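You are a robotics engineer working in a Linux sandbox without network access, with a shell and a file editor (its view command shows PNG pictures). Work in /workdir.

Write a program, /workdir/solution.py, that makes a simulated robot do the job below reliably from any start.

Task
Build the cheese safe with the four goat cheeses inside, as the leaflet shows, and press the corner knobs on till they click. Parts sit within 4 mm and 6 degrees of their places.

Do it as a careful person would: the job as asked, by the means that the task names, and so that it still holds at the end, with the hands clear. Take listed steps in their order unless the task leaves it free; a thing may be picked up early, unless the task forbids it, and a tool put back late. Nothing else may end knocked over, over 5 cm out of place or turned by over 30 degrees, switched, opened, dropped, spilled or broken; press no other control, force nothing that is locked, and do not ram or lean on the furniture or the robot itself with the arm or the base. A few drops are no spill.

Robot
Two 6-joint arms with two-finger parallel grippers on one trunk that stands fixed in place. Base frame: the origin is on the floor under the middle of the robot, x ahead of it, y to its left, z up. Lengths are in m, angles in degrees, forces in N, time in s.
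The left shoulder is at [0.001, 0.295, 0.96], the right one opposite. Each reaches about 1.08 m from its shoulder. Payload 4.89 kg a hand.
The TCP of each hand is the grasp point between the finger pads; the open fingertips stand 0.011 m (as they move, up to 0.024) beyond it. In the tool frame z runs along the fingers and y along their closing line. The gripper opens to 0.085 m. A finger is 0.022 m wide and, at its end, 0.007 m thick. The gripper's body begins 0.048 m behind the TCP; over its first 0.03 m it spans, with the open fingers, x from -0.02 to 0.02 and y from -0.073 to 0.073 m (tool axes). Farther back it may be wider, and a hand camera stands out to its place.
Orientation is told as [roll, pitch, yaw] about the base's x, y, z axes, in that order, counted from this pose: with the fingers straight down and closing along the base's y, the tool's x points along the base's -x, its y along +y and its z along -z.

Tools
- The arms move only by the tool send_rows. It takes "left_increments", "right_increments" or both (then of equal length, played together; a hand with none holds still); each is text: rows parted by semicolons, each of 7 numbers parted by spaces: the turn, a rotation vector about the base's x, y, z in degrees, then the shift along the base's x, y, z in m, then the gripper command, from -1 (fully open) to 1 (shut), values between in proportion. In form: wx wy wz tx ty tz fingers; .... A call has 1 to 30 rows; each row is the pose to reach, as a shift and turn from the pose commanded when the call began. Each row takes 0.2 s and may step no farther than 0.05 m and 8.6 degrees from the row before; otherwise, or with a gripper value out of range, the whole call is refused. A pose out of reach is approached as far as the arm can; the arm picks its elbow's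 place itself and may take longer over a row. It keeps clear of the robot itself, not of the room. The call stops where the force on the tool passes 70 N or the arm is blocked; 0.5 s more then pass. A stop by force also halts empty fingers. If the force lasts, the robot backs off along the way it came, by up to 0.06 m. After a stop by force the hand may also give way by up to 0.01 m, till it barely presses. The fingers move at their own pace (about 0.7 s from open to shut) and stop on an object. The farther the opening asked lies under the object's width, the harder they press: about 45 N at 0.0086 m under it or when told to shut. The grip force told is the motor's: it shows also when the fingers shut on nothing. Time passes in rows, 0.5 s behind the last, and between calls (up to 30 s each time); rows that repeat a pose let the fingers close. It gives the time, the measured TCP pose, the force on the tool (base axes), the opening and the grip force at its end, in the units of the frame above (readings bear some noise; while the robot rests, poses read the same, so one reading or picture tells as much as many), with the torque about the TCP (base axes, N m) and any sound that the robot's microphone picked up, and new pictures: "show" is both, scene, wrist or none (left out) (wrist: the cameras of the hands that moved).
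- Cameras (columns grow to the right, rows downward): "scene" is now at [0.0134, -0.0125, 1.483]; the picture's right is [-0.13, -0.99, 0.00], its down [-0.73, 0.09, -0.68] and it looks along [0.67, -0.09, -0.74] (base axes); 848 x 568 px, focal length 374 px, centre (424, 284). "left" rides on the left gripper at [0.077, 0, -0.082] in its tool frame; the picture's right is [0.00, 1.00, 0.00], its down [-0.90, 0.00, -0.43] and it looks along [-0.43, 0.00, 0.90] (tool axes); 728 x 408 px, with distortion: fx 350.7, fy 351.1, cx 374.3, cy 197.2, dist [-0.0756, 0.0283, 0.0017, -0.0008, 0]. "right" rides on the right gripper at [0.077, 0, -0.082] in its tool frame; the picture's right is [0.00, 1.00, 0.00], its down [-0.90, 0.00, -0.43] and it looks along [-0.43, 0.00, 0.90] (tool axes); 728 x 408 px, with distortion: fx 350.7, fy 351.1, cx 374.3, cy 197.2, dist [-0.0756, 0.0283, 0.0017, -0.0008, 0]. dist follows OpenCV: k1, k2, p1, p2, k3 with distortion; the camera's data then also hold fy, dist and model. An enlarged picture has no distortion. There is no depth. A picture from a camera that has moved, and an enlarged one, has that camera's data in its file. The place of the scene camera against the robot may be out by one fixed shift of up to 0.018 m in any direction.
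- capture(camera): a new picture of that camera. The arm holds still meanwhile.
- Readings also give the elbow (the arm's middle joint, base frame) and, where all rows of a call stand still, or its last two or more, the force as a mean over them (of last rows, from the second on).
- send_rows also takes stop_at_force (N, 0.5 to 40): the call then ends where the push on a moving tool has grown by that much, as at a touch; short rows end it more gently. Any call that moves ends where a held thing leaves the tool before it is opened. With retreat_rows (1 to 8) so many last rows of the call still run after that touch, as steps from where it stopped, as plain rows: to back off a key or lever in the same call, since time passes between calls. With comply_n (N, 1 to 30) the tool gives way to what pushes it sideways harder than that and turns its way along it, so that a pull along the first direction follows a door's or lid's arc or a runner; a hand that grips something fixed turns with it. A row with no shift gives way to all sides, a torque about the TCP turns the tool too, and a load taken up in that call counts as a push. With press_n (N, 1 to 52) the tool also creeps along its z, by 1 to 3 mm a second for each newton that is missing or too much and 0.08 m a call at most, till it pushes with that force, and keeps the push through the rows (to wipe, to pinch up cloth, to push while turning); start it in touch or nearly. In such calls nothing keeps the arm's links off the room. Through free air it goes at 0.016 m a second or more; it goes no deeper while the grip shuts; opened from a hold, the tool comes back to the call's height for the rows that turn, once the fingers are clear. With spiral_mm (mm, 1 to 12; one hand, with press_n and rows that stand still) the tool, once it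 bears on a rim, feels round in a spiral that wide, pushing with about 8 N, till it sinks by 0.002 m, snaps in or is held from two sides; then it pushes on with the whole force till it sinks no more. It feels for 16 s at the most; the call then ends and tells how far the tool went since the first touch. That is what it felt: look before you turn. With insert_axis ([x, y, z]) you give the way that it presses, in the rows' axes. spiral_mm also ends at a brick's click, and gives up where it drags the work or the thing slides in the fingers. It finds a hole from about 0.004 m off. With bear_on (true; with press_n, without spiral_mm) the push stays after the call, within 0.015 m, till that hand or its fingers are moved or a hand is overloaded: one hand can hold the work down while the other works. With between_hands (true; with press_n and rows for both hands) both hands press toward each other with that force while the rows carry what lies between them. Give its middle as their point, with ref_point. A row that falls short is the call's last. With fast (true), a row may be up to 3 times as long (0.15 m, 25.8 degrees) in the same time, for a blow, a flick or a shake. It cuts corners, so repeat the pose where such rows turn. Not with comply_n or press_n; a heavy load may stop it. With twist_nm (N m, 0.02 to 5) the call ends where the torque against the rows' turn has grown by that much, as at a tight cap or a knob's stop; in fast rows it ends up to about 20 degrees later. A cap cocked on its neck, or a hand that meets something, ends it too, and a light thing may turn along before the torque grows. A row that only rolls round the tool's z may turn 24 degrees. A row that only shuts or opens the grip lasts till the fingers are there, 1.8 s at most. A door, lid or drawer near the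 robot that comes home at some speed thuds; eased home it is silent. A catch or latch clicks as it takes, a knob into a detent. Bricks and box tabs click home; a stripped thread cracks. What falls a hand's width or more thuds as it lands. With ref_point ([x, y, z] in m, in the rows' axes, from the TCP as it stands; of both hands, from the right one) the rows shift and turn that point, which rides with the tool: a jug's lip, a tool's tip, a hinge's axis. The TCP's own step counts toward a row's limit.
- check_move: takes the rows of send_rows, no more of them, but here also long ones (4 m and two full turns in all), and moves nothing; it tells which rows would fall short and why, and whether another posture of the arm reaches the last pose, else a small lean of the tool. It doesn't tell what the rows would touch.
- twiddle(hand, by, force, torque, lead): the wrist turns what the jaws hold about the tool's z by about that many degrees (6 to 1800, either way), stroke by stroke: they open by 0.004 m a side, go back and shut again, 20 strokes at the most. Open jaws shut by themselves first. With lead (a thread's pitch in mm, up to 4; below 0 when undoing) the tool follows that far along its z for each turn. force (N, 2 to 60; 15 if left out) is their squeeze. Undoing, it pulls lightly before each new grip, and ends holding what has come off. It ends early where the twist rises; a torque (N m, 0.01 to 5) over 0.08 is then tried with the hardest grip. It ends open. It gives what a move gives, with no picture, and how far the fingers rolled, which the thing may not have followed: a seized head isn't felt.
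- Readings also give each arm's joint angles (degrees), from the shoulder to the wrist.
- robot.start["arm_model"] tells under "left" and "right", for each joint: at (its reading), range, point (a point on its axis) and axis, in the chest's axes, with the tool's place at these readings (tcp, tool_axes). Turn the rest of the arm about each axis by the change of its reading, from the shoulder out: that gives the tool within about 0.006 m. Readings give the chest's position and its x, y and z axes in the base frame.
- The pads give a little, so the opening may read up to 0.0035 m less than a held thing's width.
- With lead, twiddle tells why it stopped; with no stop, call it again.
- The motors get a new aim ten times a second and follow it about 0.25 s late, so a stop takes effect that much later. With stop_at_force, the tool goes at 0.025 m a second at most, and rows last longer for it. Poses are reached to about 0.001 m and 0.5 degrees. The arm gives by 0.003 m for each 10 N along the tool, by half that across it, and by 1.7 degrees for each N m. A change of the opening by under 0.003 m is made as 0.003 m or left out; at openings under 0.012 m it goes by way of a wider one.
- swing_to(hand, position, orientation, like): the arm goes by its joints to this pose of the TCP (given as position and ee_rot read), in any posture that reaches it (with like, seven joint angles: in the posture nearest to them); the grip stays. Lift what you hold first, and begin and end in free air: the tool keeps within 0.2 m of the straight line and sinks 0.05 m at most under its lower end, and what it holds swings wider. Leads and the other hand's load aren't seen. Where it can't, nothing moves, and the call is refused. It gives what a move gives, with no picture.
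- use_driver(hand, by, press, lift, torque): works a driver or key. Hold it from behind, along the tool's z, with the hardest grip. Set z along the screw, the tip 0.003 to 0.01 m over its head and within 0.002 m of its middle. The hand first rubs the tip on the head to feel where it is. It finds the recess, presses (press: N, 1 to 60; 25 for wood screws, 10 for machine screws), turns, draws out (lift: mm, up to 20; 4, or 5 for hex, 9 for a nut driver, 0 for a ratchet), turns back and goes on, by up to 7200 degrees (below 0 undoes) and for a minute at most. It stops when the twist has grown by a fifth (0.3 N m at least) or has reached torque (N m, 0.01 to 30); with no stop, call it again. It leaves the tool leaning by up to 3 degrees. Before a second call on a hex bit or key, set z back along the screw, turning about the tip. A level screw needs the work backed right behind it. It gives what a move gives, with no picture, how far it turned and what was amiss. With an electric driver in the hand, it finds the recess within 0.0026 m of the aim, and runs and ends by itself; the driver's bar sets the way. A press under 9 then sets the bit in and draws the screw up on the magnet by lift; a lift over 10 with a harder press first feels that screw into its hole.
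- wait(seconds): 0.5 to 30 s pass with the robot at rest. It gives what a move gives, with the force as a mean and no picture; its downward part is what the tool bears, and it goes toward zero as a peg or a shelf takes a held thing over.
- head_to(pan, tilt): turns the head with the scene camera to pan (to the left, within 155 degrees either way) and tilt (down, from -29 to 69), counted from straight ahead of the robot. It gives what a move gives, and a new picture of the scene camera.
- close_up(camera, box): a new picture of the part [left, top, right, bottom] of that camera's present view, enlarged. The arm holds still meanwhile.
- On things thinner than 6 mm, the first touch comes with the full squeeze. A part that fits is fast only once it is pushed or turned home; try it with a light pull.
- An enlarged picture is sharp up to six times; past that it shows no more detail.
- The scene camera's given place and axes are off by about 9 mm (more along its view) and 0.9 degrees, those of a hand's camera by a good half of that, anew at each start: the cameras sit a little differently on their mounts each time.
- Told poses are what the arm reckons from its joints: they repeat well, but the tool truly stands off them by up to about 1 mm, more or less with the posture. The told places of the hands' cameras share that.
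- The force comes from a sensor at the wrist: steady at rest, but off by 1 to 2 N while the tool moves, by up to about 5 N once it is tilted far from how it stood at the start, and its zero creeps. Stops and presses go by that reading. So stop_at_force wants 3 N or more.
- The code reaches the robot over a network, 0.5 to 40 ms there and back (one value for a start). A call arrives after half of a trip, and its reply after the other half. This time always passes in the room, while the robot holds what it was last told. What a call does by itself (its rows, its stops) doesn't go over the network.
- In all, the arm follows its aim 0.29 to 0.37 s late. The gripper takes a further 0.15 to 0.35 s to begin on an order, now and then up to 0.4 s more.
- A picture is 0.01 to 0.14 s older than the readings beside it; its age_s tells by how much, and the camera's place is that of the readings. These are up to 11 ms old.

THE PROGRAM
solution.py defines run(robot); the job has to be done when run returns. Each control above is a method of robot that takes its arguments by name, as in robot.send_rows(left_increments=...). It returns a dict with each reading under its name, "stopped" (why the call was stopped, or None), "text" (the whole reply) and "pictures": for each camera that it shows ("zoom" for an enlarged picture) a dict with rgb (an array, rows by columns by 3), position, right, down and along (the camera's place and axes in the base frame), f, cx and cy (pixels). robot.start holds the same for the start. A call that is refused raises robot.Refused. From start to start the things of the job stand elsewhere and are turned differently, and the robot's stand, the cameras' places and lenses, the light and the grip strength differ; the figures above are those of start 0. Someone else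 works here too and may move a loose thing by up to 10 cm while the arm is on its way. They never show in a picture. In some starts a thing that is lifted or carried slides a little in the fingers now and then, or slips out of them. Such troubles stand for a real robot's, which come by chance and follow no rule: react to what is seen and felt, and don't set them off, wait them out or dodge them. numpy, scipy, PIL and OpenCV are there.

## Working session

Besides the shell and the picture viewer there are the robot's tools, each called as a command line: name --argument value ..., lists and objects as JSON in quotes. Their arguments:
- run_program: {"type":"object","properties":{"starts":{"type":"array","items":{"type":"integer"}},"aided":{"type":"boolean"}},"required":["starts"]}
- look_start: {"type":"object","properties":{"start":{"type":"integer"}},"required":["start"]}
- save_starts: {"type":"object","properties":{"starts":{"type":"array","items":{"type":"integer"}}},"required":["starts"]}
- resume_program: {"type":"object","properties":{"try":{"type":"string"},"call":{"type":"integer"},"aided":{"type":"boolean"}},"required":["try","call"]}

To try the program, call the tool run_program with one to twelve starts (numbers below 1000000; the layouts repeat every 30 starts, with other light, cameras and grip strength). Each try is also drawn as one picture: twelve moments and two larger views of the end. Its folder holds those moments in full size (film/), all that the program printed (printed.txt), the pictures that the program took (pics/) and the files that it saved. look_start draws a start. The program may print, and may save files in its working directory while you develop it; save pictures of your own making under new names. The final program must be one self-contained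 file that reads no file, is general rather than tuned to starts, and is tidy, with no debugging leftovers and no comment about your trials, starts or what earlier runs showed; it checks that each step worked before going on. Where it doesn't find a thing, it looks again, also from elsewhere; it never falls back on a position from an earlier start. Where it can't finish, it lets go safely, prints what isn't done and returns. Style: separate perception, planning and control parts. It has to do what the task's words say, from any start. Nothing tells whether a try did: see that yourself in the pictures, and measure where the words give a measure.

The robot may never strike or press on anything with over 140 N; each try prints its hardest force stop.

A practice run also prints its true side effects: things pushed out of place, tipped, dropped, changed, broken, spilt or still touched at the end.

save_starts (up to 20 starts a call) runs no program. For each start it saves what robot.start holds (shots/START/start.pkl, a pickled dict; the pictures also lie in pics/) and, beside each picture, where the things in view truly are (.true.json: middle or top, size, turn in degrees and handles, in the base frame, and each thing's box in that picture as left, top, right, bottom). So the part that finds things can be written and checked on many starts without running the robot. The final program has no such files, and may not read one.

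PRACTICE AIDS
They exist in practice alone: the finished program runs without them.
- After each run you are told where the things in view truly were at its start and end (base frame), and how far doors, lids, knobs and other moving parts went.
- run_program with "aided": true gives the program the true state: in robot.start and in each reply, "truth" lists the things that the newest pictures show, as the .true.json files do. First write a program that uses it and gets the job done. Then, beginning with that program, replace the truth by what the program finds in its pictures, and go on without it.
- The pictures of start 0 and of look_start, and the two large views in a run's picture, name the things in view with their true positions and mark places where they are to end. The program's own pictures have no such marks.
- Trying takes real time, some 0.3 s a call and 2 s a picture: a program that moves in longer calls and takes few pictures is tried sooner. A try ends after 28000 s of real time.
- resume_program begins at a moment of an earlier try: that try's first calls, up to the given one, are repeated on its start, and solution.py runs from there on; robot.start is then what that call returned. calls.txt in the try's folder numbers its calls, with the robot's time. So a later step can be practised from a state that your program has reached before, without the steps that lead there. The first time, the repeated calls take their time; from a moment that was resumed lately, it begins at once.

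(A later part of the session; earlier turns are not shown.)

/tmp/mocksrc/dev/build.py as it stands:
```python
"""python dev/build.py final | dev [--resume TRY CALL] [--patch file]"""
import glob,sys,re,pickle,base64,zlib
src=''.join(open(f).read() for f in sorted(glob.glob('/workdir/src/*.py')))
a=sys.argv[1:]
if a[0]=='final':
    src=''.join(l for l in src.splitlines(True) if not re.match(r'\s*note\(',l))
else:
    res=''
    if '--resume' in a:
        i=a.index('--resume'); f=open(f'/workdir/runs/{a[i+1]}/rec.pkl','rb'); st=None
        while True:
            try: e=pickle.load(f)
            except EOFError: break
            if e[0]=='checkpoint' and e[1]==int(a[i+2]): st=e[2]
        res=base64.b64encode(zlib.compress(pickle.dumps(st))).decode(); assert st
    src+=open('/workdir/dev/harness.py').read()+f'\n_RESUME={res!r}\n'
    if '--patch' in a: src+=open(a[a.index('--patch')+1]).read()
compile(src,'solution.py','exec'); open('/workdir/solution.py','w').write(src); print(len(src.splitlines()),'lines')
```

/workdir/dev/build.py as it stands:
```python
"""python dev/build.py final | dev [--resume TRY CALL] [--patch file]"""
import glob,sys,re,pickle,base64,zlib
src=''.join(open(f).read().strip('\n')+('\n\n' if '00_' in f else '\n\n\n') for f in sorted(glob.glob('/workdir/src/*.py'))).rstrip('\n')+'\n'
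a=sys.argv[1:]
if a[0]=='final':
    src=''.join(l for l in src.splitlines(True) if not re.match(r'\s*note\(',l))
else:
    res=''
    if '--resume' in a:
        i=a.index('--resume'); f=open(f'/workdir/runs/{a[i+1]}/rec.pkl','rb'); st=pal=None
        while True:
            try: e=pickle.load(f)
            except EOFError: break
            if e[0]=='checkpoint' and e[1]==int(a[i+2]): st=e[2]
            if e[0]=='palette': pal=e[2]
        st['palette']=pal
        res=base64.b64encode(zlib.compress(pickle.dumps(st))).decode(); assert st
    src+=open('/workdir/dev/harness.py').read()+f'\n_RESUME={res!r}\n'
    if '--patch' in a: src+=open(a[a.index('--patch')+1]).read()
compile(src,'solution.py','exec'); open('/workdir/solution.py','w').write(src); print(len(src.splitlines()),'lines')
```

```bash
cd /workdir; ls runs/027_start427/pics | grep png | tr '\n' ' ' | cut -c1-2500; echo; sed -n 118,190p runs/027_start427/calls.txt | tr '\n' ';'; ls runs/027_start427/film; cat dev/mont.py; cat dev/data.py; cat dev/drops.py dev/tough.py
```

```text
000_left.png 000_right.png 000_scene.png 002_scene.png 004_right.png 007_right.png 009_right.png 011_right.png 014_right.png 016_right.png 018_right.png 021_right.png 026_right.png 029_right.png 032_right.png 038_right.png 041_right.png 043_right.png 045_right.png 048_right.png 050_right.png 053_right.png 056_right.png 062_right.png 066_right.png 069_right.png 075_right.png 078_right.png 081_right.png 087_right.png 090_right.png 093_right.png 099_right.png 102_right.png 104_right.png 109_right.png 114_right.png 117_right.png 119_right.png 122_right.png 127_right.png 130_right.png 132_right.png 137_right.png 141_right.png 143_right.png 148_right.png 151_right.png 153_right.png 158_right.png 160_right.png 164_right.png 170_right.png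 172_right.png 175_right.png 178_right.png 182_right.png 187_right.png 189_right.png 193_right.png 196_right.png 199_right.png 201_right.png 203_right.png 206_right.png 208_right.png 210_right.png 212_right.png 214_right.png 216_right.png 219_right.png 221_right.png 223_right.png 225_right.png 227_right.png 229_right.png 232_right.png 234_right.png 238_right.png 243_right.png 247_right.png 252_right.png 257_right.png 268_right.png 270_right.png 272_right.png 274_right.png 276_right.png 279_right.png 281_right.png 283_right.png 285_right.png 287_right.png 289_right.png 291_right.png 293_right.png 296_right.png 298_right.png 300_right.png 304_right.png 308_right.png 310_right.png 312_right.png 314_right.png 316_right.png 318_right.png 320_right.png 322_right.png 324_right.png 326_right.png 329_right.png 331_right.png 333_right.png 335_right.png 337_right.png 339_right.png 341_right.png 343_right.png 345_right.png 347_right.png 350_right.png 352_right.png 354_right.png 356_right.png 358_right.png 360_right.png 362_right.png 364_right.png 366_right.png 368_right.png 371_right.png 373_right.png 375_right.png 377_right.png 379_right.png 381_right.png 383_right.png 385_right.png 387_right.png 389_right.png 391_right.png 394_right.png 396_right.png 398_right.png 400_right.png 402_right.png 404_right.png 406_right.png 408_right.png 410_right.png 412_right.png 414_right.png 417_right.png 419_right.png 421_right.png 423_right.png 425_right.png 427_right.png 429_right.png 431_right.png 433_right.png 

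118 246.6 s send_rows;119 246.6 s capture;120 250.7 s send_rows;121 252.2 s send_rows;122 257.2 s send_rows;123 257.3 s capture;124 260.5 s send_rows;125 262.6 s send_rows;126 262.6 s capture;127 267.5 s send_rows;128 267.5 s capture;129 270.5 s send_rows;130 271.8 s send_rows;131 276.5 s send_rows;132 276.5 s capture;133 279.1 s send_rows;134 279.1 s capture;135 282.1 s send_rows;136 283.0 s send_rows;137 284.6 s send_rows;138 284.6 s capture;139 288.0 s send_rows;140 288.9 s send_rows;141 290.8 s send_rows;142 292.7 s send_rows;143 292.7 s capture;144 295.5 s send_rows;145 295.5 s capture;146 300.2 s send_rows;147 302.5 s send_rows;148 302.5 s capture;149 305.3 s send_rows;150 305.3 s capture;151 314.2 s send_rows;152 316.8 s send_rows;153 321.2 s send_rows;154 321.2 s capture;155 327.5 s send_rows;156 329.4 s send_rows;157 331.9 s send_rows;158 331.9 s capture;159 334.9 s send_rows;160 334.9 s capture;161 338.1 s send_rows;162 339.7 s send_rows;163 344.2 s send_rows;164 344.2 s capture;165 346.7 s send_rows;166 346.8 s capture;167 354.7 s send_rows;168 356.6 s send_rows;169 356.6 s capture;170 359.8 s send_rows;171 359.8 s capture;172 363.0 s send_rows;173 363.0 s capture;174 365.6 s send_rows;175 365.6 s capture;176 368.1 s send_rows;177 368.2 s capture;178 371.6 s send_rows;179 371.6 s capture;180 372.9 s send_rows;181 373.0 s capture;182 375.3 s send_rows;183 375.3 s capture;184 380.7 s send_rows;185 380.7 s capture;186 385.1 s send_rows;187 385.1 s capture;188 387.7 s send_rows;189 387.7 s capture;190 392.4 s send_rows;00_0s.png
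01_36s.png
02_69s.png
03_100s.png
04_143s.png
05_187s.png
06_242s.png
07_305s.png
08_385s.png
09_509s.png
10_636s.png
11_783s.png
import sys
from PIL import Image
out=sys.argv[1]; cols=int(sys.argv[2]); sc=float(sys.argv[3]); fs=sys.argv[4:]
rot=False
if fs[0]=='rot': rot=True; fs=fs[1:]
ims=[Image.open(f).convert('RGB') for f in fs]
if rot: ims=[i.rotate(180) for i in ims]
w=int(max(i.width for i in ims)*sc);h=int(max(i.height for i in ims)*sc)
W=Image.new('RGB',(w*cols,h*((len(ims)+cols-1)//cols)))
for k,i in enumerate(ims): W.paste(i.resize((int(i.width*sc),int(i.height*sc)),Image.LANCZOS),(w*(k%cols),h*(k//cols)))
W.save(out)
exec(open('/workdir/dev/lib.py').read())
def wview(p,M=np.eye(4)):
    p=loadpic(p)
    T=p['tool'] if 'tool' in p else frame(Rotation.from_euler('xyz',p['rot'],degrees=True).as_matrix(),p['tcp'])@DOWN
    v=View(p,M,[(fingers(round(p.get('width',0.085),3)),T)]); v.tool=T; v.truth=p.get('truth'); return v
def floor_of(tr): return tpose([t for t in tr if 'floor' in t['name']][0])
def load006(s):
    vs=[wview(f'/workdir/runs/006_start{s}/{n}.pkl') for n in('s0','s1','s2')]
    F=floor_of(sum([v.truth for v in vs],[]))
    def posed(v): return F@shift(v[:3])@turn(v[3:6])
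    def mounted(v): return shift(v[6:9])@turn(v[9:])
    def sample(v,r):
        for w in vs: w.mount=mounted(v)
        return [EdgeSamples(w,FLOOR.shape,posed(v),(),r) for w in vs]
    v,q,l=adjust(sample,lambda v,g:g.predicted(posed(v),g.view.told@mounted(v)),(.0007,.0007,.0005,.2,.2,.3,.006,.006,.006,.7,.7,.7),(0.02,0.012,0.005,0.002,0.001))
    for w in vs: w.mount=mounted(v)
    near={n:wview(f'/workdir/runs/006_start{s}/{n}.pkl',mounted(v)) for n in('post','pan','knob','rack','ch1','ch2','ch3','ch4')}
    return levelled(posed(v)),vs,near
def load008(s):
    R,c=records(f'008_start{s}'); st=c[12]
    return st['floor'],[recview(R,n,st['mount']) for n in(4,6,8,10,12)],R,c
SURVEYS=[os.path.basename(p) for p in sorted(glob.glob('/workdir/runs/0*_start*')) if os.path.basename(p)[:3] in('008','010','011') or os.path.basename(p) in('009_start304','009_start306')]
def survey_views(run):
    """Raw wrist views of a recorded survey (mount = identity), the true floor, and the records."""
    R,c=records(run); n=5 if run[:3] in('008','009') else 9
    idx=[i for i,e in enumerate(R) if e[0]=='capture' and e[1]['camera']=='right'][:n]
    tr=sum([R[i][2].get('truth') or [] for i in idx],[])
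    return [recview(R,i) for i in idx],floor_of(tr),R
def true_mount(vs,F):
    def posed(v): return F@shift(v[:3])@turn(v[3:6])
    def mounted(v): return shift(v[6:9])@turn(v[9:])
    def sample(v,r):
        for w in vs: w.mount=mounted(v)
        return [EdgeSamples(w,FLOOR.shape,posed(v),(),r) for w in vs]
    v,q,l=adjust(sample,lambda v,g:g.predicted(posed(v),g.view.told@mounted(v)),(.0007,.0007,.00001,.2,.2,.4,.006,.006,.006,.7,.7,.7),(0.02,0.012,0.005,0.002,0.001))
    for w in vs: w.mount=mounted(v)
    return mounted(v),posed(v),q
def aligned(run):
    F,M=pickle.load(open('/workdir/dev/aligned.pkl','rb'))[run]; vs=survey_views(run)[0]
    for v,m in zip(vs,M): v.mount=m
    return vs,F

# ---- practice only: open the fingers in the middle of some carries ----
_carry=Builder.carry
def _dropping(self,job,goal):
    key=(job.kind.name[:4],sum(k is job.kind for k,_ in self.world.built))
    if _S.plan is None: _S.plan=_PLAN(np.random.default_rng(int(abs(self.world.floor[0,3]*1e6))%1000+_SEED)); _log('drop plan',_S.plan,show=True)
    if key not in _S.plan or job.slot is None: return _carry(self,job,goal)
    d=_S.plan.pop(key); arm=self.arm
    lifted=raised(arm.aim,self.planner.lift(job.part,arm.aim@inverse(job.grip))); route=self.planner.carry_route(job,lifted,goal)
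    rows=[arm.aim,*steps(arm.aim,lifted,0.008),lifted,*route.rows]
    cum=np.cumsum([distance(a,b) for a,b in zip(rows,rows[1:])]); d=0.08+(d-.1)/.15*(min(.25,cum[-1])-.08); k=min(int(np.searchsorted(cum,d)),len(cum)-2); rows=rows[1:k+3]
    while len(rows)>30: arm.play(*rows[:10]); rows=rows[10:]; k-=10
    g=lambda i:1-2*(arm.opening if i<k-1 else job.kind.hold.width+.012)/FULL_OPENING
    arm.readings=self.robot.send_rows(right_increments=';'.join(' '.join('%.5f'%v for v in np.r_[(*difference(arm.aim,r),g(i))]) for i,r in enumerate(rows)))
    arm.aim=arm.pose; arm.play(arm.aim)
    _log('DROPPED',key,'at %.2f'%d,apply(inverse(self.world.floor),(arm.pose@inverse(job.grip))[:3,3]),show=True)
    self.check_grip(job,arm.look()); _carry(self,job,goal)
Builder.carry=_dropping; _S.plan=None; _SEED=0
def _PLAN(r): return {(k,int(r.integers(n))):round(r.uniform(.1,.25),2) for k,n in(('rack',1),('chee',4),('post',4),('gauz',3),('fron',1),('roof',1),('knob',4))}
class _Done(BaseException): pass
_UNTIL=99
_pick=Builder.pick
def _pick2(self,kind):
    if len(self.world.built)>=_UNTIL: raise _Done
    return _pick(self,kind)
Builder.pick=_pick2

# ---- practice only: go on after a failed rescue ----
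_fill=Builder.fill; _look=Builder.look_for; _S.vain=set(); Builder.PATIENCE=6
def _look2(self,kind):
    if kind in _S.vain: return
    _look(self,kind)
    if self.world.missing(kind): _S.vain.add(kind); _log('NOT FOUND',kind.name,[(t['centre'],t['tilt']) for t in _S.truth if t['name']==_NAMES[kind.name]],show=True)
def _fill2(self,kind):
    if kind is CHEESE and self.world.free_slots(RACK): return
    try: _fill(self,kind)
    except Mishap as m:
        _log('FAILED',kind.name,m,show=True); self.give_up()
        if kind is POST: raise
    except Exception: _log(_tb.format_exc(),show=True); self.give_up()
Builder.fill=_fill2; Builder.look_for=_look2
def _PLAN(r):
    p={}
    for k,n,m in _COUNTS:
        for i in r.permutation(n)[:int(m)+(r.random()<m%1)]: p[k,int(i)]=round(r.uniform(.1,.25),2)
    return p
_COUNTS=(("rack",1,.25),("chee",4,.5),("post",4,1),("gauz",3,2),("fron",1,1),("roof",1,.5),("knob",4,2))
```

```bash
cd /workdir; P=runs/027_start427/pics; python dev/mont.py /tmp/m1.png 3 0.72 $P/{143,148,151,153,158,160,164,170,172,175,178,182}_right.png; python dev/mont.py /tmp/m2.png 3 0.72 $P/{187,189,193,196,232,234,238,243,247,252,257,268}_right.png; cat $P/160_right.json | cut -c1-900; sed -n 190,262p runs/027_start427/calls.txt | tr '\n' ';'
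```

```text
{"position": [0.7064, -0.2647, 1.1351], "right": [-0.7203, 0.6936, 0.0026], "down": [0.6537, 0.6775, 0.337], "along": [0.232, 0.2444, -0.9415], "f": 350.7, "cx": 374.3, "cy": 197.2, "fy": 351.1, "dist": [-0.0756, 0.0283, 0.0017, -0.0008, 0], "model": "radial", "age_s": 0.048}
190 392.4 s send_rows;191 392.4 s capture;192 395.8 s send_rows;193 395.8 s capture;194 399.7 s send_rows;195 399.8 s capture;196 405.0 s send_rows;197 405.0 s capture;198 406.4 s send_rows;199 406.4 s capture;200 414.2 s send_rows;201 414.2 s capture;202 417.2 s send_rows;203 418.7 s send_rows;204 423.8 s send_rows;205 423.8 s capture;206 431.5 s send_rows;207 433.1 s send_rows;208 437.0 s send_rows;209 437.0 s capture;210 444.6 s send_rows;211 446.2 s send_rows;212 450.1 s send_rows;213 450.1 s capture;214 457.8 s send_rows;215 459.4 s send_rows;216 463.3 s send_rows;217 463.3 s capture;218 470.9 s send_rows;219 472.5 s send_rows;220 476.4 s send_rows;221 481.4 s send_rows;222 481.4 s capture;223 483.4 s send_rows;224 484.3 s send_rows;225 485.7 s send_rows;226 486.6 s send_rows;227 488.1 s send_rows;228 489.0 s send_rows;229 491.1 s send_rows;230 493.2 s send_rows;231 496.0 s send_rows;232 496.0 s capture;233 499.4 s send_rows;234 499.5 s capture;235 502.0 s send_rows;236 502.1 s capture;237 504.6 s send_rows;238 504.6 s capture;239 508.1 s send_rows;240 508.1 s capture;241 509.4 s send_rows;242 509.5 s capture;243 511.9 s send_rows;244 511.9 s capture;245 517.1 s send_rows;246 517.1 s capture;247 521.5 s send_rows;248 521.5 s capture;249 524.1 s send_rows;250 524.1 s capture;251 528.6 s send_rows;252 528.6 s capture;253 532.0 s send_rows;254 532.0 s capture;255 536.0 s send_rows;256 536.0 s capture;257 541.1 s send_rows;258 541.1 s capture;259 542.5 s send_rows;260 542.5 s capture;261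 550.5 s send_rows;262 550.5 s capture;
```

View /tmp/m1.png

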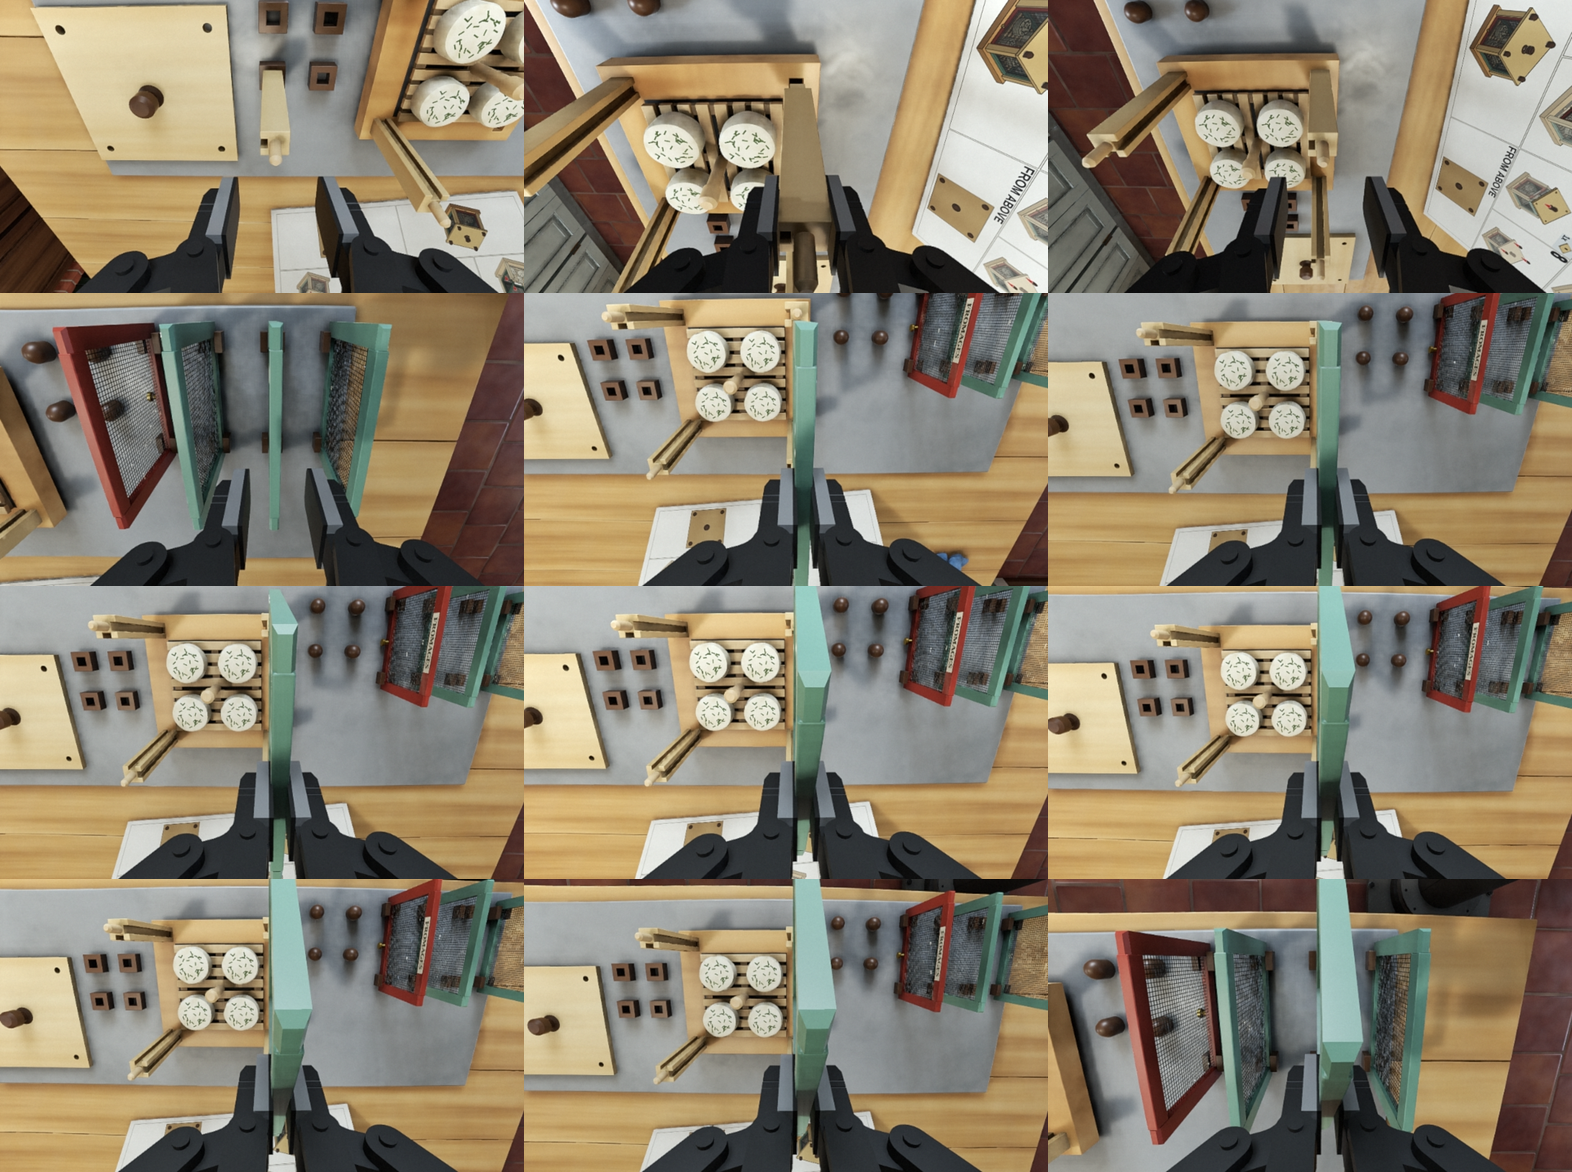

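View /tmp/m2.png

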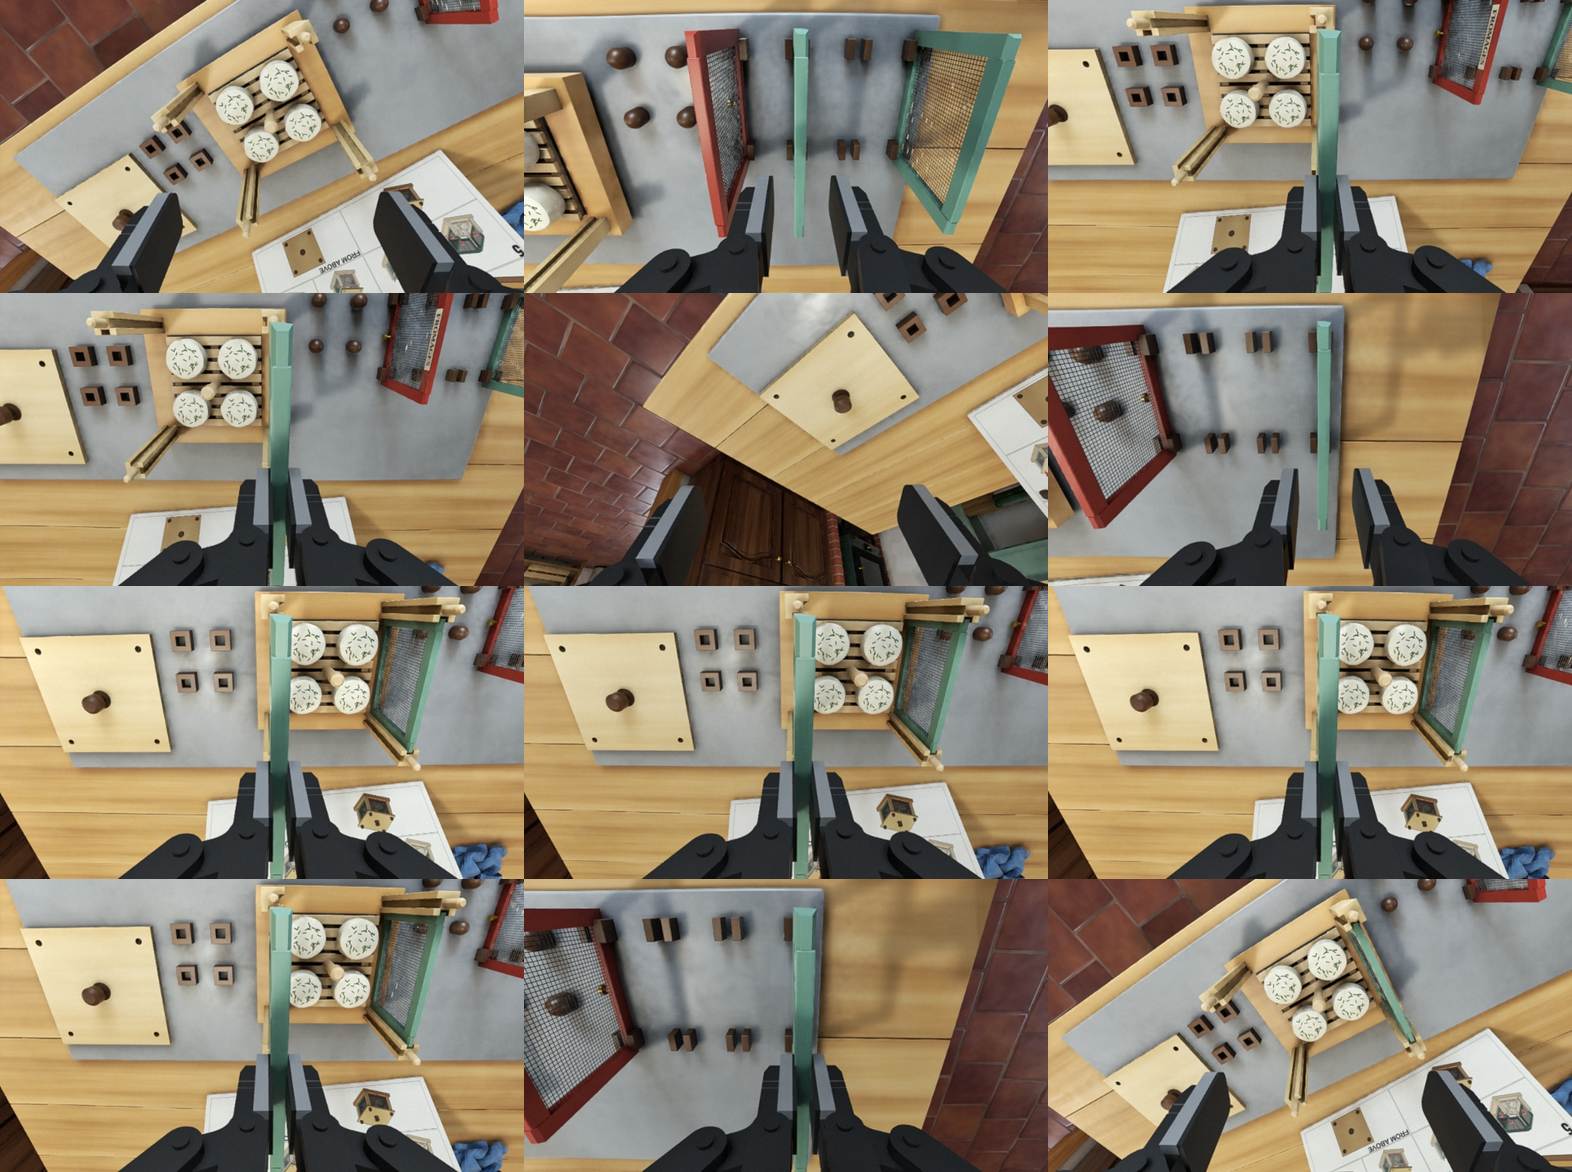

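```bash
cd /workdir; python dev/build.py dev; grep -n "note(" src/*.py | cut -c1-170
```

```text
2929 lines
src/30_view.py:345:    note("pads", pads.pose[:3, 3], pads.quality)
src/35_find.py:95:    note("facings", kind.name, [round(fit.evidence) for fit in fits], kind is FRONT and [round(label_evidence(fit.pose, views, others), 2) for fit in fi
src/35_find.py:137:        note("found", kind.name, len(tried), best.quality, best.length, best.witnesses(2000 * kind.shape.radius))
src/35_find.py:180:    note("board", [round(float(span[1]), 2) for span in spans], front, back, ends)
src/36_stray.py:92:        note("guesses", self.kind.name, scores[chosen[:count]])
src/36_stray.py:151:    note("post facings", [round(fit.evidence) for fit in facings], [round(turn_between(fit.pose, guess)) for fit in facings])
src/38_world.py:128:        note("suspects", fits, kind, self)
src/38_world.py:148:            note("knock", part.kind.name, fit.quality, fit.length, tilt_of(fit.pose))
src/38_world.py:160:        note("fallen", part, rough, fit, self)
src/38_world.py:186:        note("loose", part.kind.name, fit, part.pose)
src/38_world.py:202:                note("gone", part.kind.name, fit.quality, fit.length, [fit.quality for fit in found])
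src/38_world.py:212:            note("label", evidence)
src/38_world.py:226:            note("placed", kind.name, fit, floor @ seat, slot)
src/40_plan.py:291:                note("job", kind.name, slots[j], turns[k], spin * kind.hold.step, leans[lean], totals.flat[flat])
src/40_plan.py:305:                note("option", route.cost, len(route.rows))
src/42_rescue.py:103:        note("catches", kind.name, int(np.sum(costs < self.IMPOSSIBLE)), costs.min())
src/42_rescue.py:107:                note("catch", job, costs[index], closings[index])
src/42_rescue.py:197:                note("meeting", costs[i, j], room[j], lean_of(givers[i]), lean_of(takers[i, j]), takes[j][:3, 3])
src/60_build.py:57:                note("mount", self.arm.mount, fit)
src/60_build.py:77:        note("surveyed", world)
src/60_build.py:154:            note("checkpoint", self)
src/60_build.py:162:                note("mishap", str(mishap))
src/60_build.py:253:        note("missed", job, closing)
src/60_build.py:347:        note("not taken", helper.readings["text"])
src/60_build.py:448:        note("held", job, fit, tool, self.world)
src/60_build.py:459:            note("safe", safe, job, arm.pose)
src/60_build.py:476:            note("gap", kind.name, probe, gap)
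src/60_build.py:490:            note("pressed", kind.name, gap)
src/60_build.py:510:        note("pressed from above", gap, self.arm.sounds)
```

run_program --starts '[427,429,425]' --aided true

```text
start 427: the program ran to its end; ended at 380 s after 178 calls; force stops 0; side effects: none; picture: runs/028_start427/film.png
truly, at the start (base frame, m): cheese safe floor middle [0.805, -0.268, 0.757], turned -44.0 degrees; drying rack middle [0.664, 0.016, 0.776], turned -44.0 degrees; goat cheese middle [0.84, -0.448, 0.753], turned -44.0 degrees; goat cheese middle [0.897, -0.504, 0.753], turned -44.0 degrees; goat cheese middle [0.954, -0.56, 0.753], turned -44.0 degrees; goat cheese middle [1.011, -0.616, 0.753], turned -44.0 degrees; grooved post middle [0.885, -0.395, 0.82], turned -44.0 degrees; grooved post middle [0.924, -0.433, 0.82], turned -44.0 degrees; grooved post middle [0.927, -0.352, 0.82], turned -44.0 degrees; grooved post middle [0.966, -0.39, 0.82], turned -44.0 degrees; gauze panel middle [0.463, -0.021, 0.801], turned 46.0 degrees; gauze panel middle [0.503, -0.06, 0.801], turned 46.0 degrees; gauze panel middle [0.543, -0.099, 0.801], turned 46.0 degrees; front panel middle [0.587, -0.142, 0.801], turned 46.0 degrees; safe roof middle [1.084, -0.47, 0.762], turned -44.0 degrees; corner knob middle [0.59, -0.21, 0.753], turned -44.0 degrees
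truly, at the end (base frame, m): cheese safe floor middle [0.805, -0.268, 0.757], turned -44.0 degrees; drying rack middle [0.806, -0.269, 0.806], turned -44.0 degrees; goat cheese middle [0.807, -0.315, 0.794], turned -46.0 degrees; goat cheese middle [0.805, -0.222, 0.794], turned -44.0 degrees; goat cheese middle [0.852, -0.268, 0.794], turned -44.0 degrees; goat cheese middle [0.759, -0.269, 0.794], turned -44.0 degrees; grooved post middle [0.912, -0.267, 0.831], turned 135.0 degrees; grooved post middle [0.7, -0.27, 0.831], turned -45.0 degrees; grooved post middle [0.807, -0.374, 0.831], turned 46.0 degrees; grooved post middle [0.804, -0.162, 0.831], turned -134.0 degrees; gauze panel middle [0.752, -0.216, 0.831], turned 46.0 degrees; gauze panel middle [0.86, -0.321, 0.831], turned 46.0 degrees; gauze panel middle [0.783, -0.092, 0.762], turned 36.0 degrees; front panel middle [0.587, -0.142, 0.801], turned 46.0 degrees; safe roof middle [1.084, -0.47, 0.762], turned -44.0 degrees; corner knob middle [0.59, -0.21, 0.753], turned -44.0 degrees
mount (-4.9 1.7 8.9 mm; 0.4 0.5 0.2) q 0.89 floor [ 0.8058 -0.2678  0.7422] err(0.7 -0.5 0.2; yaw 89.8 tilt 0)
found {'rack': 1, 'chees': 4, 'post': 4, 'gauze': 3, 'front': 1, 'roof': 1, 'knob': 4}
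Trying again: the gauze panel has slipped out of the fingers.
Trying again: a gauze panel can't be reached.
Trying again: a gauze panel can't be reached.
Trying again: a gauze panel can't be reached.
Stopped because a gauze panel can't be reached.
Not in place: 1 x gauze panel, 1 x front panel, 1 x roof, 4 x knob.
end: calls 178 t 380.1 cpu 89

start 429: the program ran to its end; ended at 404 s after 185 calls; force stops 0; side effects: none; picture: runs/028_start429/film.png
truly, at the start (base frame, m): cheese safe floor middle [0.823, -0.269, 0.757], turned -46.0 degrees; drying rack middle [0.688, 0.019, 0.776], turned -46.0 degrees; goat cheese middle [0.853, -0.45, 0.753], turned -46.0 degrees; goat cheese middle [0.909, -0.507, 0.753], turned -46.0 degrees; goat cheese middle [0.965, -0.564, 0.753], turned -46.0 degrees; goat cheese middle [1.021, -0.621, 0.753], turned -46.0 degrees; grooved post middle [0.899, -0.397, 0.82], turned -46.0 degrees; grooved post middle [0.938, -0.436, 0.82], turned -46.0 degrees; grooved post middle [0.942, -0.355, 0.82], turned -46.0 degrees; grooved post middle [0.981, -0.394, 0.82], turned -46.0 degrees; gauze panel middle [0.486, -0.014, 0.801], turned 44.0 degrees; gauze panel middle [0.526, -0.054, 0.801], turned 44.0 degrees; gauze panel middle [0.565, -0.094, 0.801], turned 44.0 degrees; front panel middle [0.607, -0.137, 0.801], turned 44.0 degrees; safe roof middle [1.097, -0.477, 0.762], turned -46.0 degrees; corner knob middle [0.61, -0.205, 0.753], turned -46.0 degrees
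truly, at the end (base frame, m): cheese safe floor middle [0.823, -0.269, 0.757], turned -46.0 degrees; drying rack middle [0.823, -0.269, 0.806], turned -46.0 degrees; goat cheese middle [0.824, -0.223, 0.794], turned -30.0 degrees; goat cheese middle [0.822, -0.316, 0.794], turned -28.0 degrees; goat cheese middle [0.869, -0.269, 0.794], turned -46.0 degrees; goat cheese middle [0.776, -0.268, 0.794], turned -44.0 degrees; grooved post middle [0.929, -0.27, 0.831], turned 135.0 degrees; grooved post middle [0.824, -0.163, 0.831], turned -136.0 degrees; grooved post middle [0.717, -0.268, 0.831], turned -46.0 degrees; grooved post middle [0.822, -0.375, 0.832], turned 44.0 degrees; gauze panel middle [0.876, -0.216, 0.831], turned -46.0 degrees; gauze panel middle [0.77, -0.215, 0.831], turned 45.0 degrees; gauze panel middle [0.876, -0.322, 0.831], turned 45.0 degrees; front panel middle [0.766, -0.325, 0.831], turned -46.0 degrees; safe roof middle [0.823, -0.269, 0.91], turned -45.0 degrees; corner knob middle [0.822, -0.375, 0.912], turned -46.0 degrees
mount (6.5 4.3 -12.1 mm; 0.1 -0.2 -0.0) q 0.87 floor [ 0.8235 -0.2686  0.7416] err(0.6 -0.1 -0.4; yaw 90.4 tilt 0)
found {'rack': 1, 'chees': 4, 'post': 4, 'gauze': 3, 'front': 1, 'roof': 1, 'knob': 4}
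The cheese safe is built.
end: calls 185 t 404.1 cpu 73

start 425: the program ran to its end; ended at 504 s after 232 calls; force stops 0; side effects: none; picture: runs/028_start425/film.png
truly, at the start (base frame, m): cheese safe floor middle [0.812, -0.265, 0.757], turned -44.0 degrees; drying rack middle [0.671, 0.02, 0.776], turned -44.0 degrees; goat cheese middle [0.847, -0.445, 0.753], turned -44.0 degrees; goat cheese middle [0.904, -0.501, 0.753], turned -44.0 degrees; goat cheese middle [0.961, -0.556, 0.753], turned -44.0 degrees; goat cheese middle [1.019, -0.612, 0.753], turned -44.0 degrees; grooved post middle [0.892, -0.391, 0.82], turned -44.0 degrees; grooved post middle [0.931, -0.43, 0.82], turned -44.0 degrees; grooved post middle [0.934, -0.348, 0.82], turned -44.0 degrees; grooved post middle [0.973, -0.387, 0.82], turned -44.0 degrees; gauze panel middle [0.47, -0.018, 0.801], turned 46.0 degrees; gauze panel middle [0.51, -0.057, 0.801], turned 46.0 degrees; gauze panel middle [0.55, -0.096, 0.801], turned 46.0 degrees; front panel middle [0.594, -0.138, 0.801], turned 46.0 degrees; safe roof middle [1.091, -0.466, 0.762], turned -44.0 degrees; corner knob middle [0.597, -0.206, 0.753], turned -44.0 degrees
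truly, at the end (base frame, m): cheese safe floor middle [0.812, -0.265, 0.757], turned -44.0 degrees; drying rack middle [0.812, -0.265, 0.806], turned -44.0 degrees; goat cheese middle [0.812, -0.218, 0.794], turned -29.0 degrees; goat cheese middle [0.813, -0.311, 0.794], turned -28.0 degrees; goat cheese middle [0.859, -0.264, 0.794], turned -43.0 degrees; goat cheese middle [0.767, -0.265, 0.794], turned -43.0 degrees; grooved post middle [0.919, -0.263, 0.831], turned 136.0 degrees; grooved post middle [0.811, -0.159, 0.831], turned -134.0 degrees; grooved post middle [0.814, -0.371, 0.831], turned 45.0 degrees; grooved post middle [0.707, -0.266, 0.831], turned -45.0 degrees; gauze panel middle [0.759, -0.212, 0.831], turned 46.0 degrees; gauze panel middle [0.867, -0.317, 0.831], turned 46.0 degrees; gauze panel middle [0.865, -0.211, 0.831], turned 136.0 degrees; front panel middle [0.757, -0.322, 0.831], turned -44.0 degrees; safe roof middle [0.813, -0.265, 0.91], turned -44.0 degrees; corner knob middle [0.814, -0.371, 0.912], turned -41.0 degrees
mount (-6.7 -4.0 -5.6 mm; 0.3 0.2 -0.0) q 0.90 floor [ 0.8135 -0.2647  0.7425] err(1.1 -0.8 0.5; yaw 89.7 tilt 0)
found {'rack': 1, 'chees': 4, 'post': 4, 'gauze': 3, 'front': 1, 'roof': 1, 'knob': 4}
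Trying again: the knob has slipped out of the fingers.
The cheese safe is built.
end: calls 232 t 503.5 cpu 99
```

```bash
cd /workdir; cp dev/final_027.py solution.py; grep -n "held gauze\|held front\| safe q\|gap gauze\|gap front\|pressed gauze\|job gauze\|job front\|MISHAP" runs/028_start427/log.txt | awk -F: '$1>200' | cut -c1-200; echo; grep -n "held gauze\|held front\| safe q\|gap gauze\|gap front\|pressed gauze\|job gauze\|MISHAP" runs/028_start429/log.txt | grep -A3 "gauze\|front" | cut -c1-200
```

```text
214: safe q 0.86/1063 err(0.5 1.9 0.2; yaw -0.2 tilt 0) part vs seat (-1.5 -0.8 31.3 mm; -0.1 0.6 -0.1)
236: safe q 0.76/1148 err(1.4 0.3 0.3; yaw -0.2 tilt 0) part vs seat (-0.9 2.5 31.2 mm; 0.2 0.5 -0.1)
260: safe q 0.82/1625 err(0.0 0.1 -0.0; yaw -0.3 tilt 0) part vs seat (-2.0 0.4 31.2 mm; 0.4 0.4 -0.2)
284: safe q 0.84/2106 err(1.0 0.5 0.1; yaw -0.2 tilt 0) part vs seat (0.0 -1.2 31.0 mm; -0.6 -0.2 -0.0)
294:  job gauze panel 0 0 0 0 191.8678
296:  job gauze panel 0 0 180 0 191.9104
298:  job gauze panel 2 180 0 0 224.895
300:  job gauze panel 2 180 180 0 224.9418
309: MISHAP the gauze panel has slipped out of the fingers
335:  job gauze panel 0 0 0 0 221.4391
337:  job gauze panel 0 0 180 0 230.4391
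339:  job gauze panel 2 180 0 0 254.6281
341:  job gauze panel 2 180 180 0 263.6281
350: held gauze panel q 0.93/1213 vs grip (0.0 -0.2 -0.1 mm; -0.0 0.1 -0.1) err(0.4 -0.1 -0.0; yaw -0.1 tilt 0)
351: safe q 0.94/2138 err(0.8 1.1 0.6; yaw -0.3 tilt 0) part vs seat (-0.3 -0.9 149.8 mm; 0.0 0.2 0.2)
353:  gap gauze panel (0, 0) -0.0002
365:  job gauze panel 2 180 0 0 255.0715
367:  job gauze panel 2 180 180 0 261.074
377: held gauze panel q 0.80/1221 vs grip (-0.8 -0.2 0.1 mm; 0.0 0.2 -0.1) err(0.8 -0.0 0.8; yaw -0.2 tilt 0)
378: safe q 0.97/1591 err(0.9 0.5 0.5; yaw -0.2 tilt 0) part vs seat (-1.0 0.1 149.8 mm; 0.0 0.1 0.1)
380:  gap gauze panel (0, 0) 0.0001
387: MISHAP a gauze panel can't be reached
411: MISHAP a gauze panel can't be reached
435: MISHAP a gauze panel can't be reached

293:  job gauze panel 2 180 0 0 220.3685
295:  job gauze panel 1 180 0 5 221.2443
297:  job gauze panel 2 180 180 0 229.2556
299:  job gauze panel 1 0 180 5 230.1478
308: held gauze panel q 0.91/1145 vs grip (-0.6 -0.0 0.4 mm; -0.0 0.1 -0.0) err(0.1 -0.4 0.5; yaw 0.4 tilt 0)
309: safe q 0.89/2206 err(-0.1 0.2 -0.1; yaw 0.4 tilt 0) part vs seat (-0.3 0.1 150.0 mm; -0.1 0.1 -0.0)
311:  gap gauze panel (0, 0) 0.0
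316:  job gauze panel 0 0 0 0 187.2707
318:  job gauze panel 0 0 180 0 196.2667
320:  job gauze panel 1 180 0 5 287.3093
329: held gauze panel q 0.94/1133 vs grip (-0.2 0.1 0.4 mm; -0.0 0.2 0.0) err(0.1 -0.3 -0.4; yaw 0.4 tilt 0)
330: safe q 0.91/1488 err(-0.0 0.5 -0.0; yaw 0.3 tilt 0) part vs seat (-0.4 0.3 150.0 mm; 0.0 0.1 0.1)
332:  gap gauze panel (0, 0) -0.0001
338:  job gauze panel 1 180 0 5 286.8679
340:  job gauze panel 1 0 180 5 296.0048
350: held gauze panel q 0.87/1201 vs grip (-0.4 -0.1 0.2 mm; -0.0 0.1 -0.0) err(0.8 -0.2 0.1; yaw 0.2 tilt 0)
351: safe q 0.93/1352 err(0.3 0.4 -0.1; yaw 0.4 tilt 0) part vs seat (-0.2 -0.3 149.5 mm; -0.0 -0.1 -0.3)
353:  gap gauze panel (0, 0) 0.0002
374: held front panel q 0.91/1179 vs grip (0.0 0.0 0.0 mm; -0.0 0.1 0.0) err(0.1 4.9 -0.3; yaw 0.3 tilt 0)
375: safe q 0.94/1091 err(-0.0 0.8 -0.1; yaw 0.4 tilt 0) part vs seat (0.9 -0.1 149.3 mm; -0.1 -0.1 -0.0)
377:  gap front panel (0, 0) 0.0002
395: safe q 0.88/429 err(0.2 0.1 -0.1; yaw 0.4 tilt 0) part vs seat (-49.7 -86.7 32.8 mm; -0.1 -0.0 0.1)
417: safe q 0.79/2306 err(0.7 0.4 0.3; yaw 0.5 tilt 0) part vs seat (0.5 0.2 22.2 mm; -0.0 -0.1 -0.2)
440: safe q 0.79/2099 err(0.9 0.7 0.3; yaw 0.7 tilt 0) part vs seat (0.4 -0.4 22.9 mm; 0.2 -0.1 0.1)
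```

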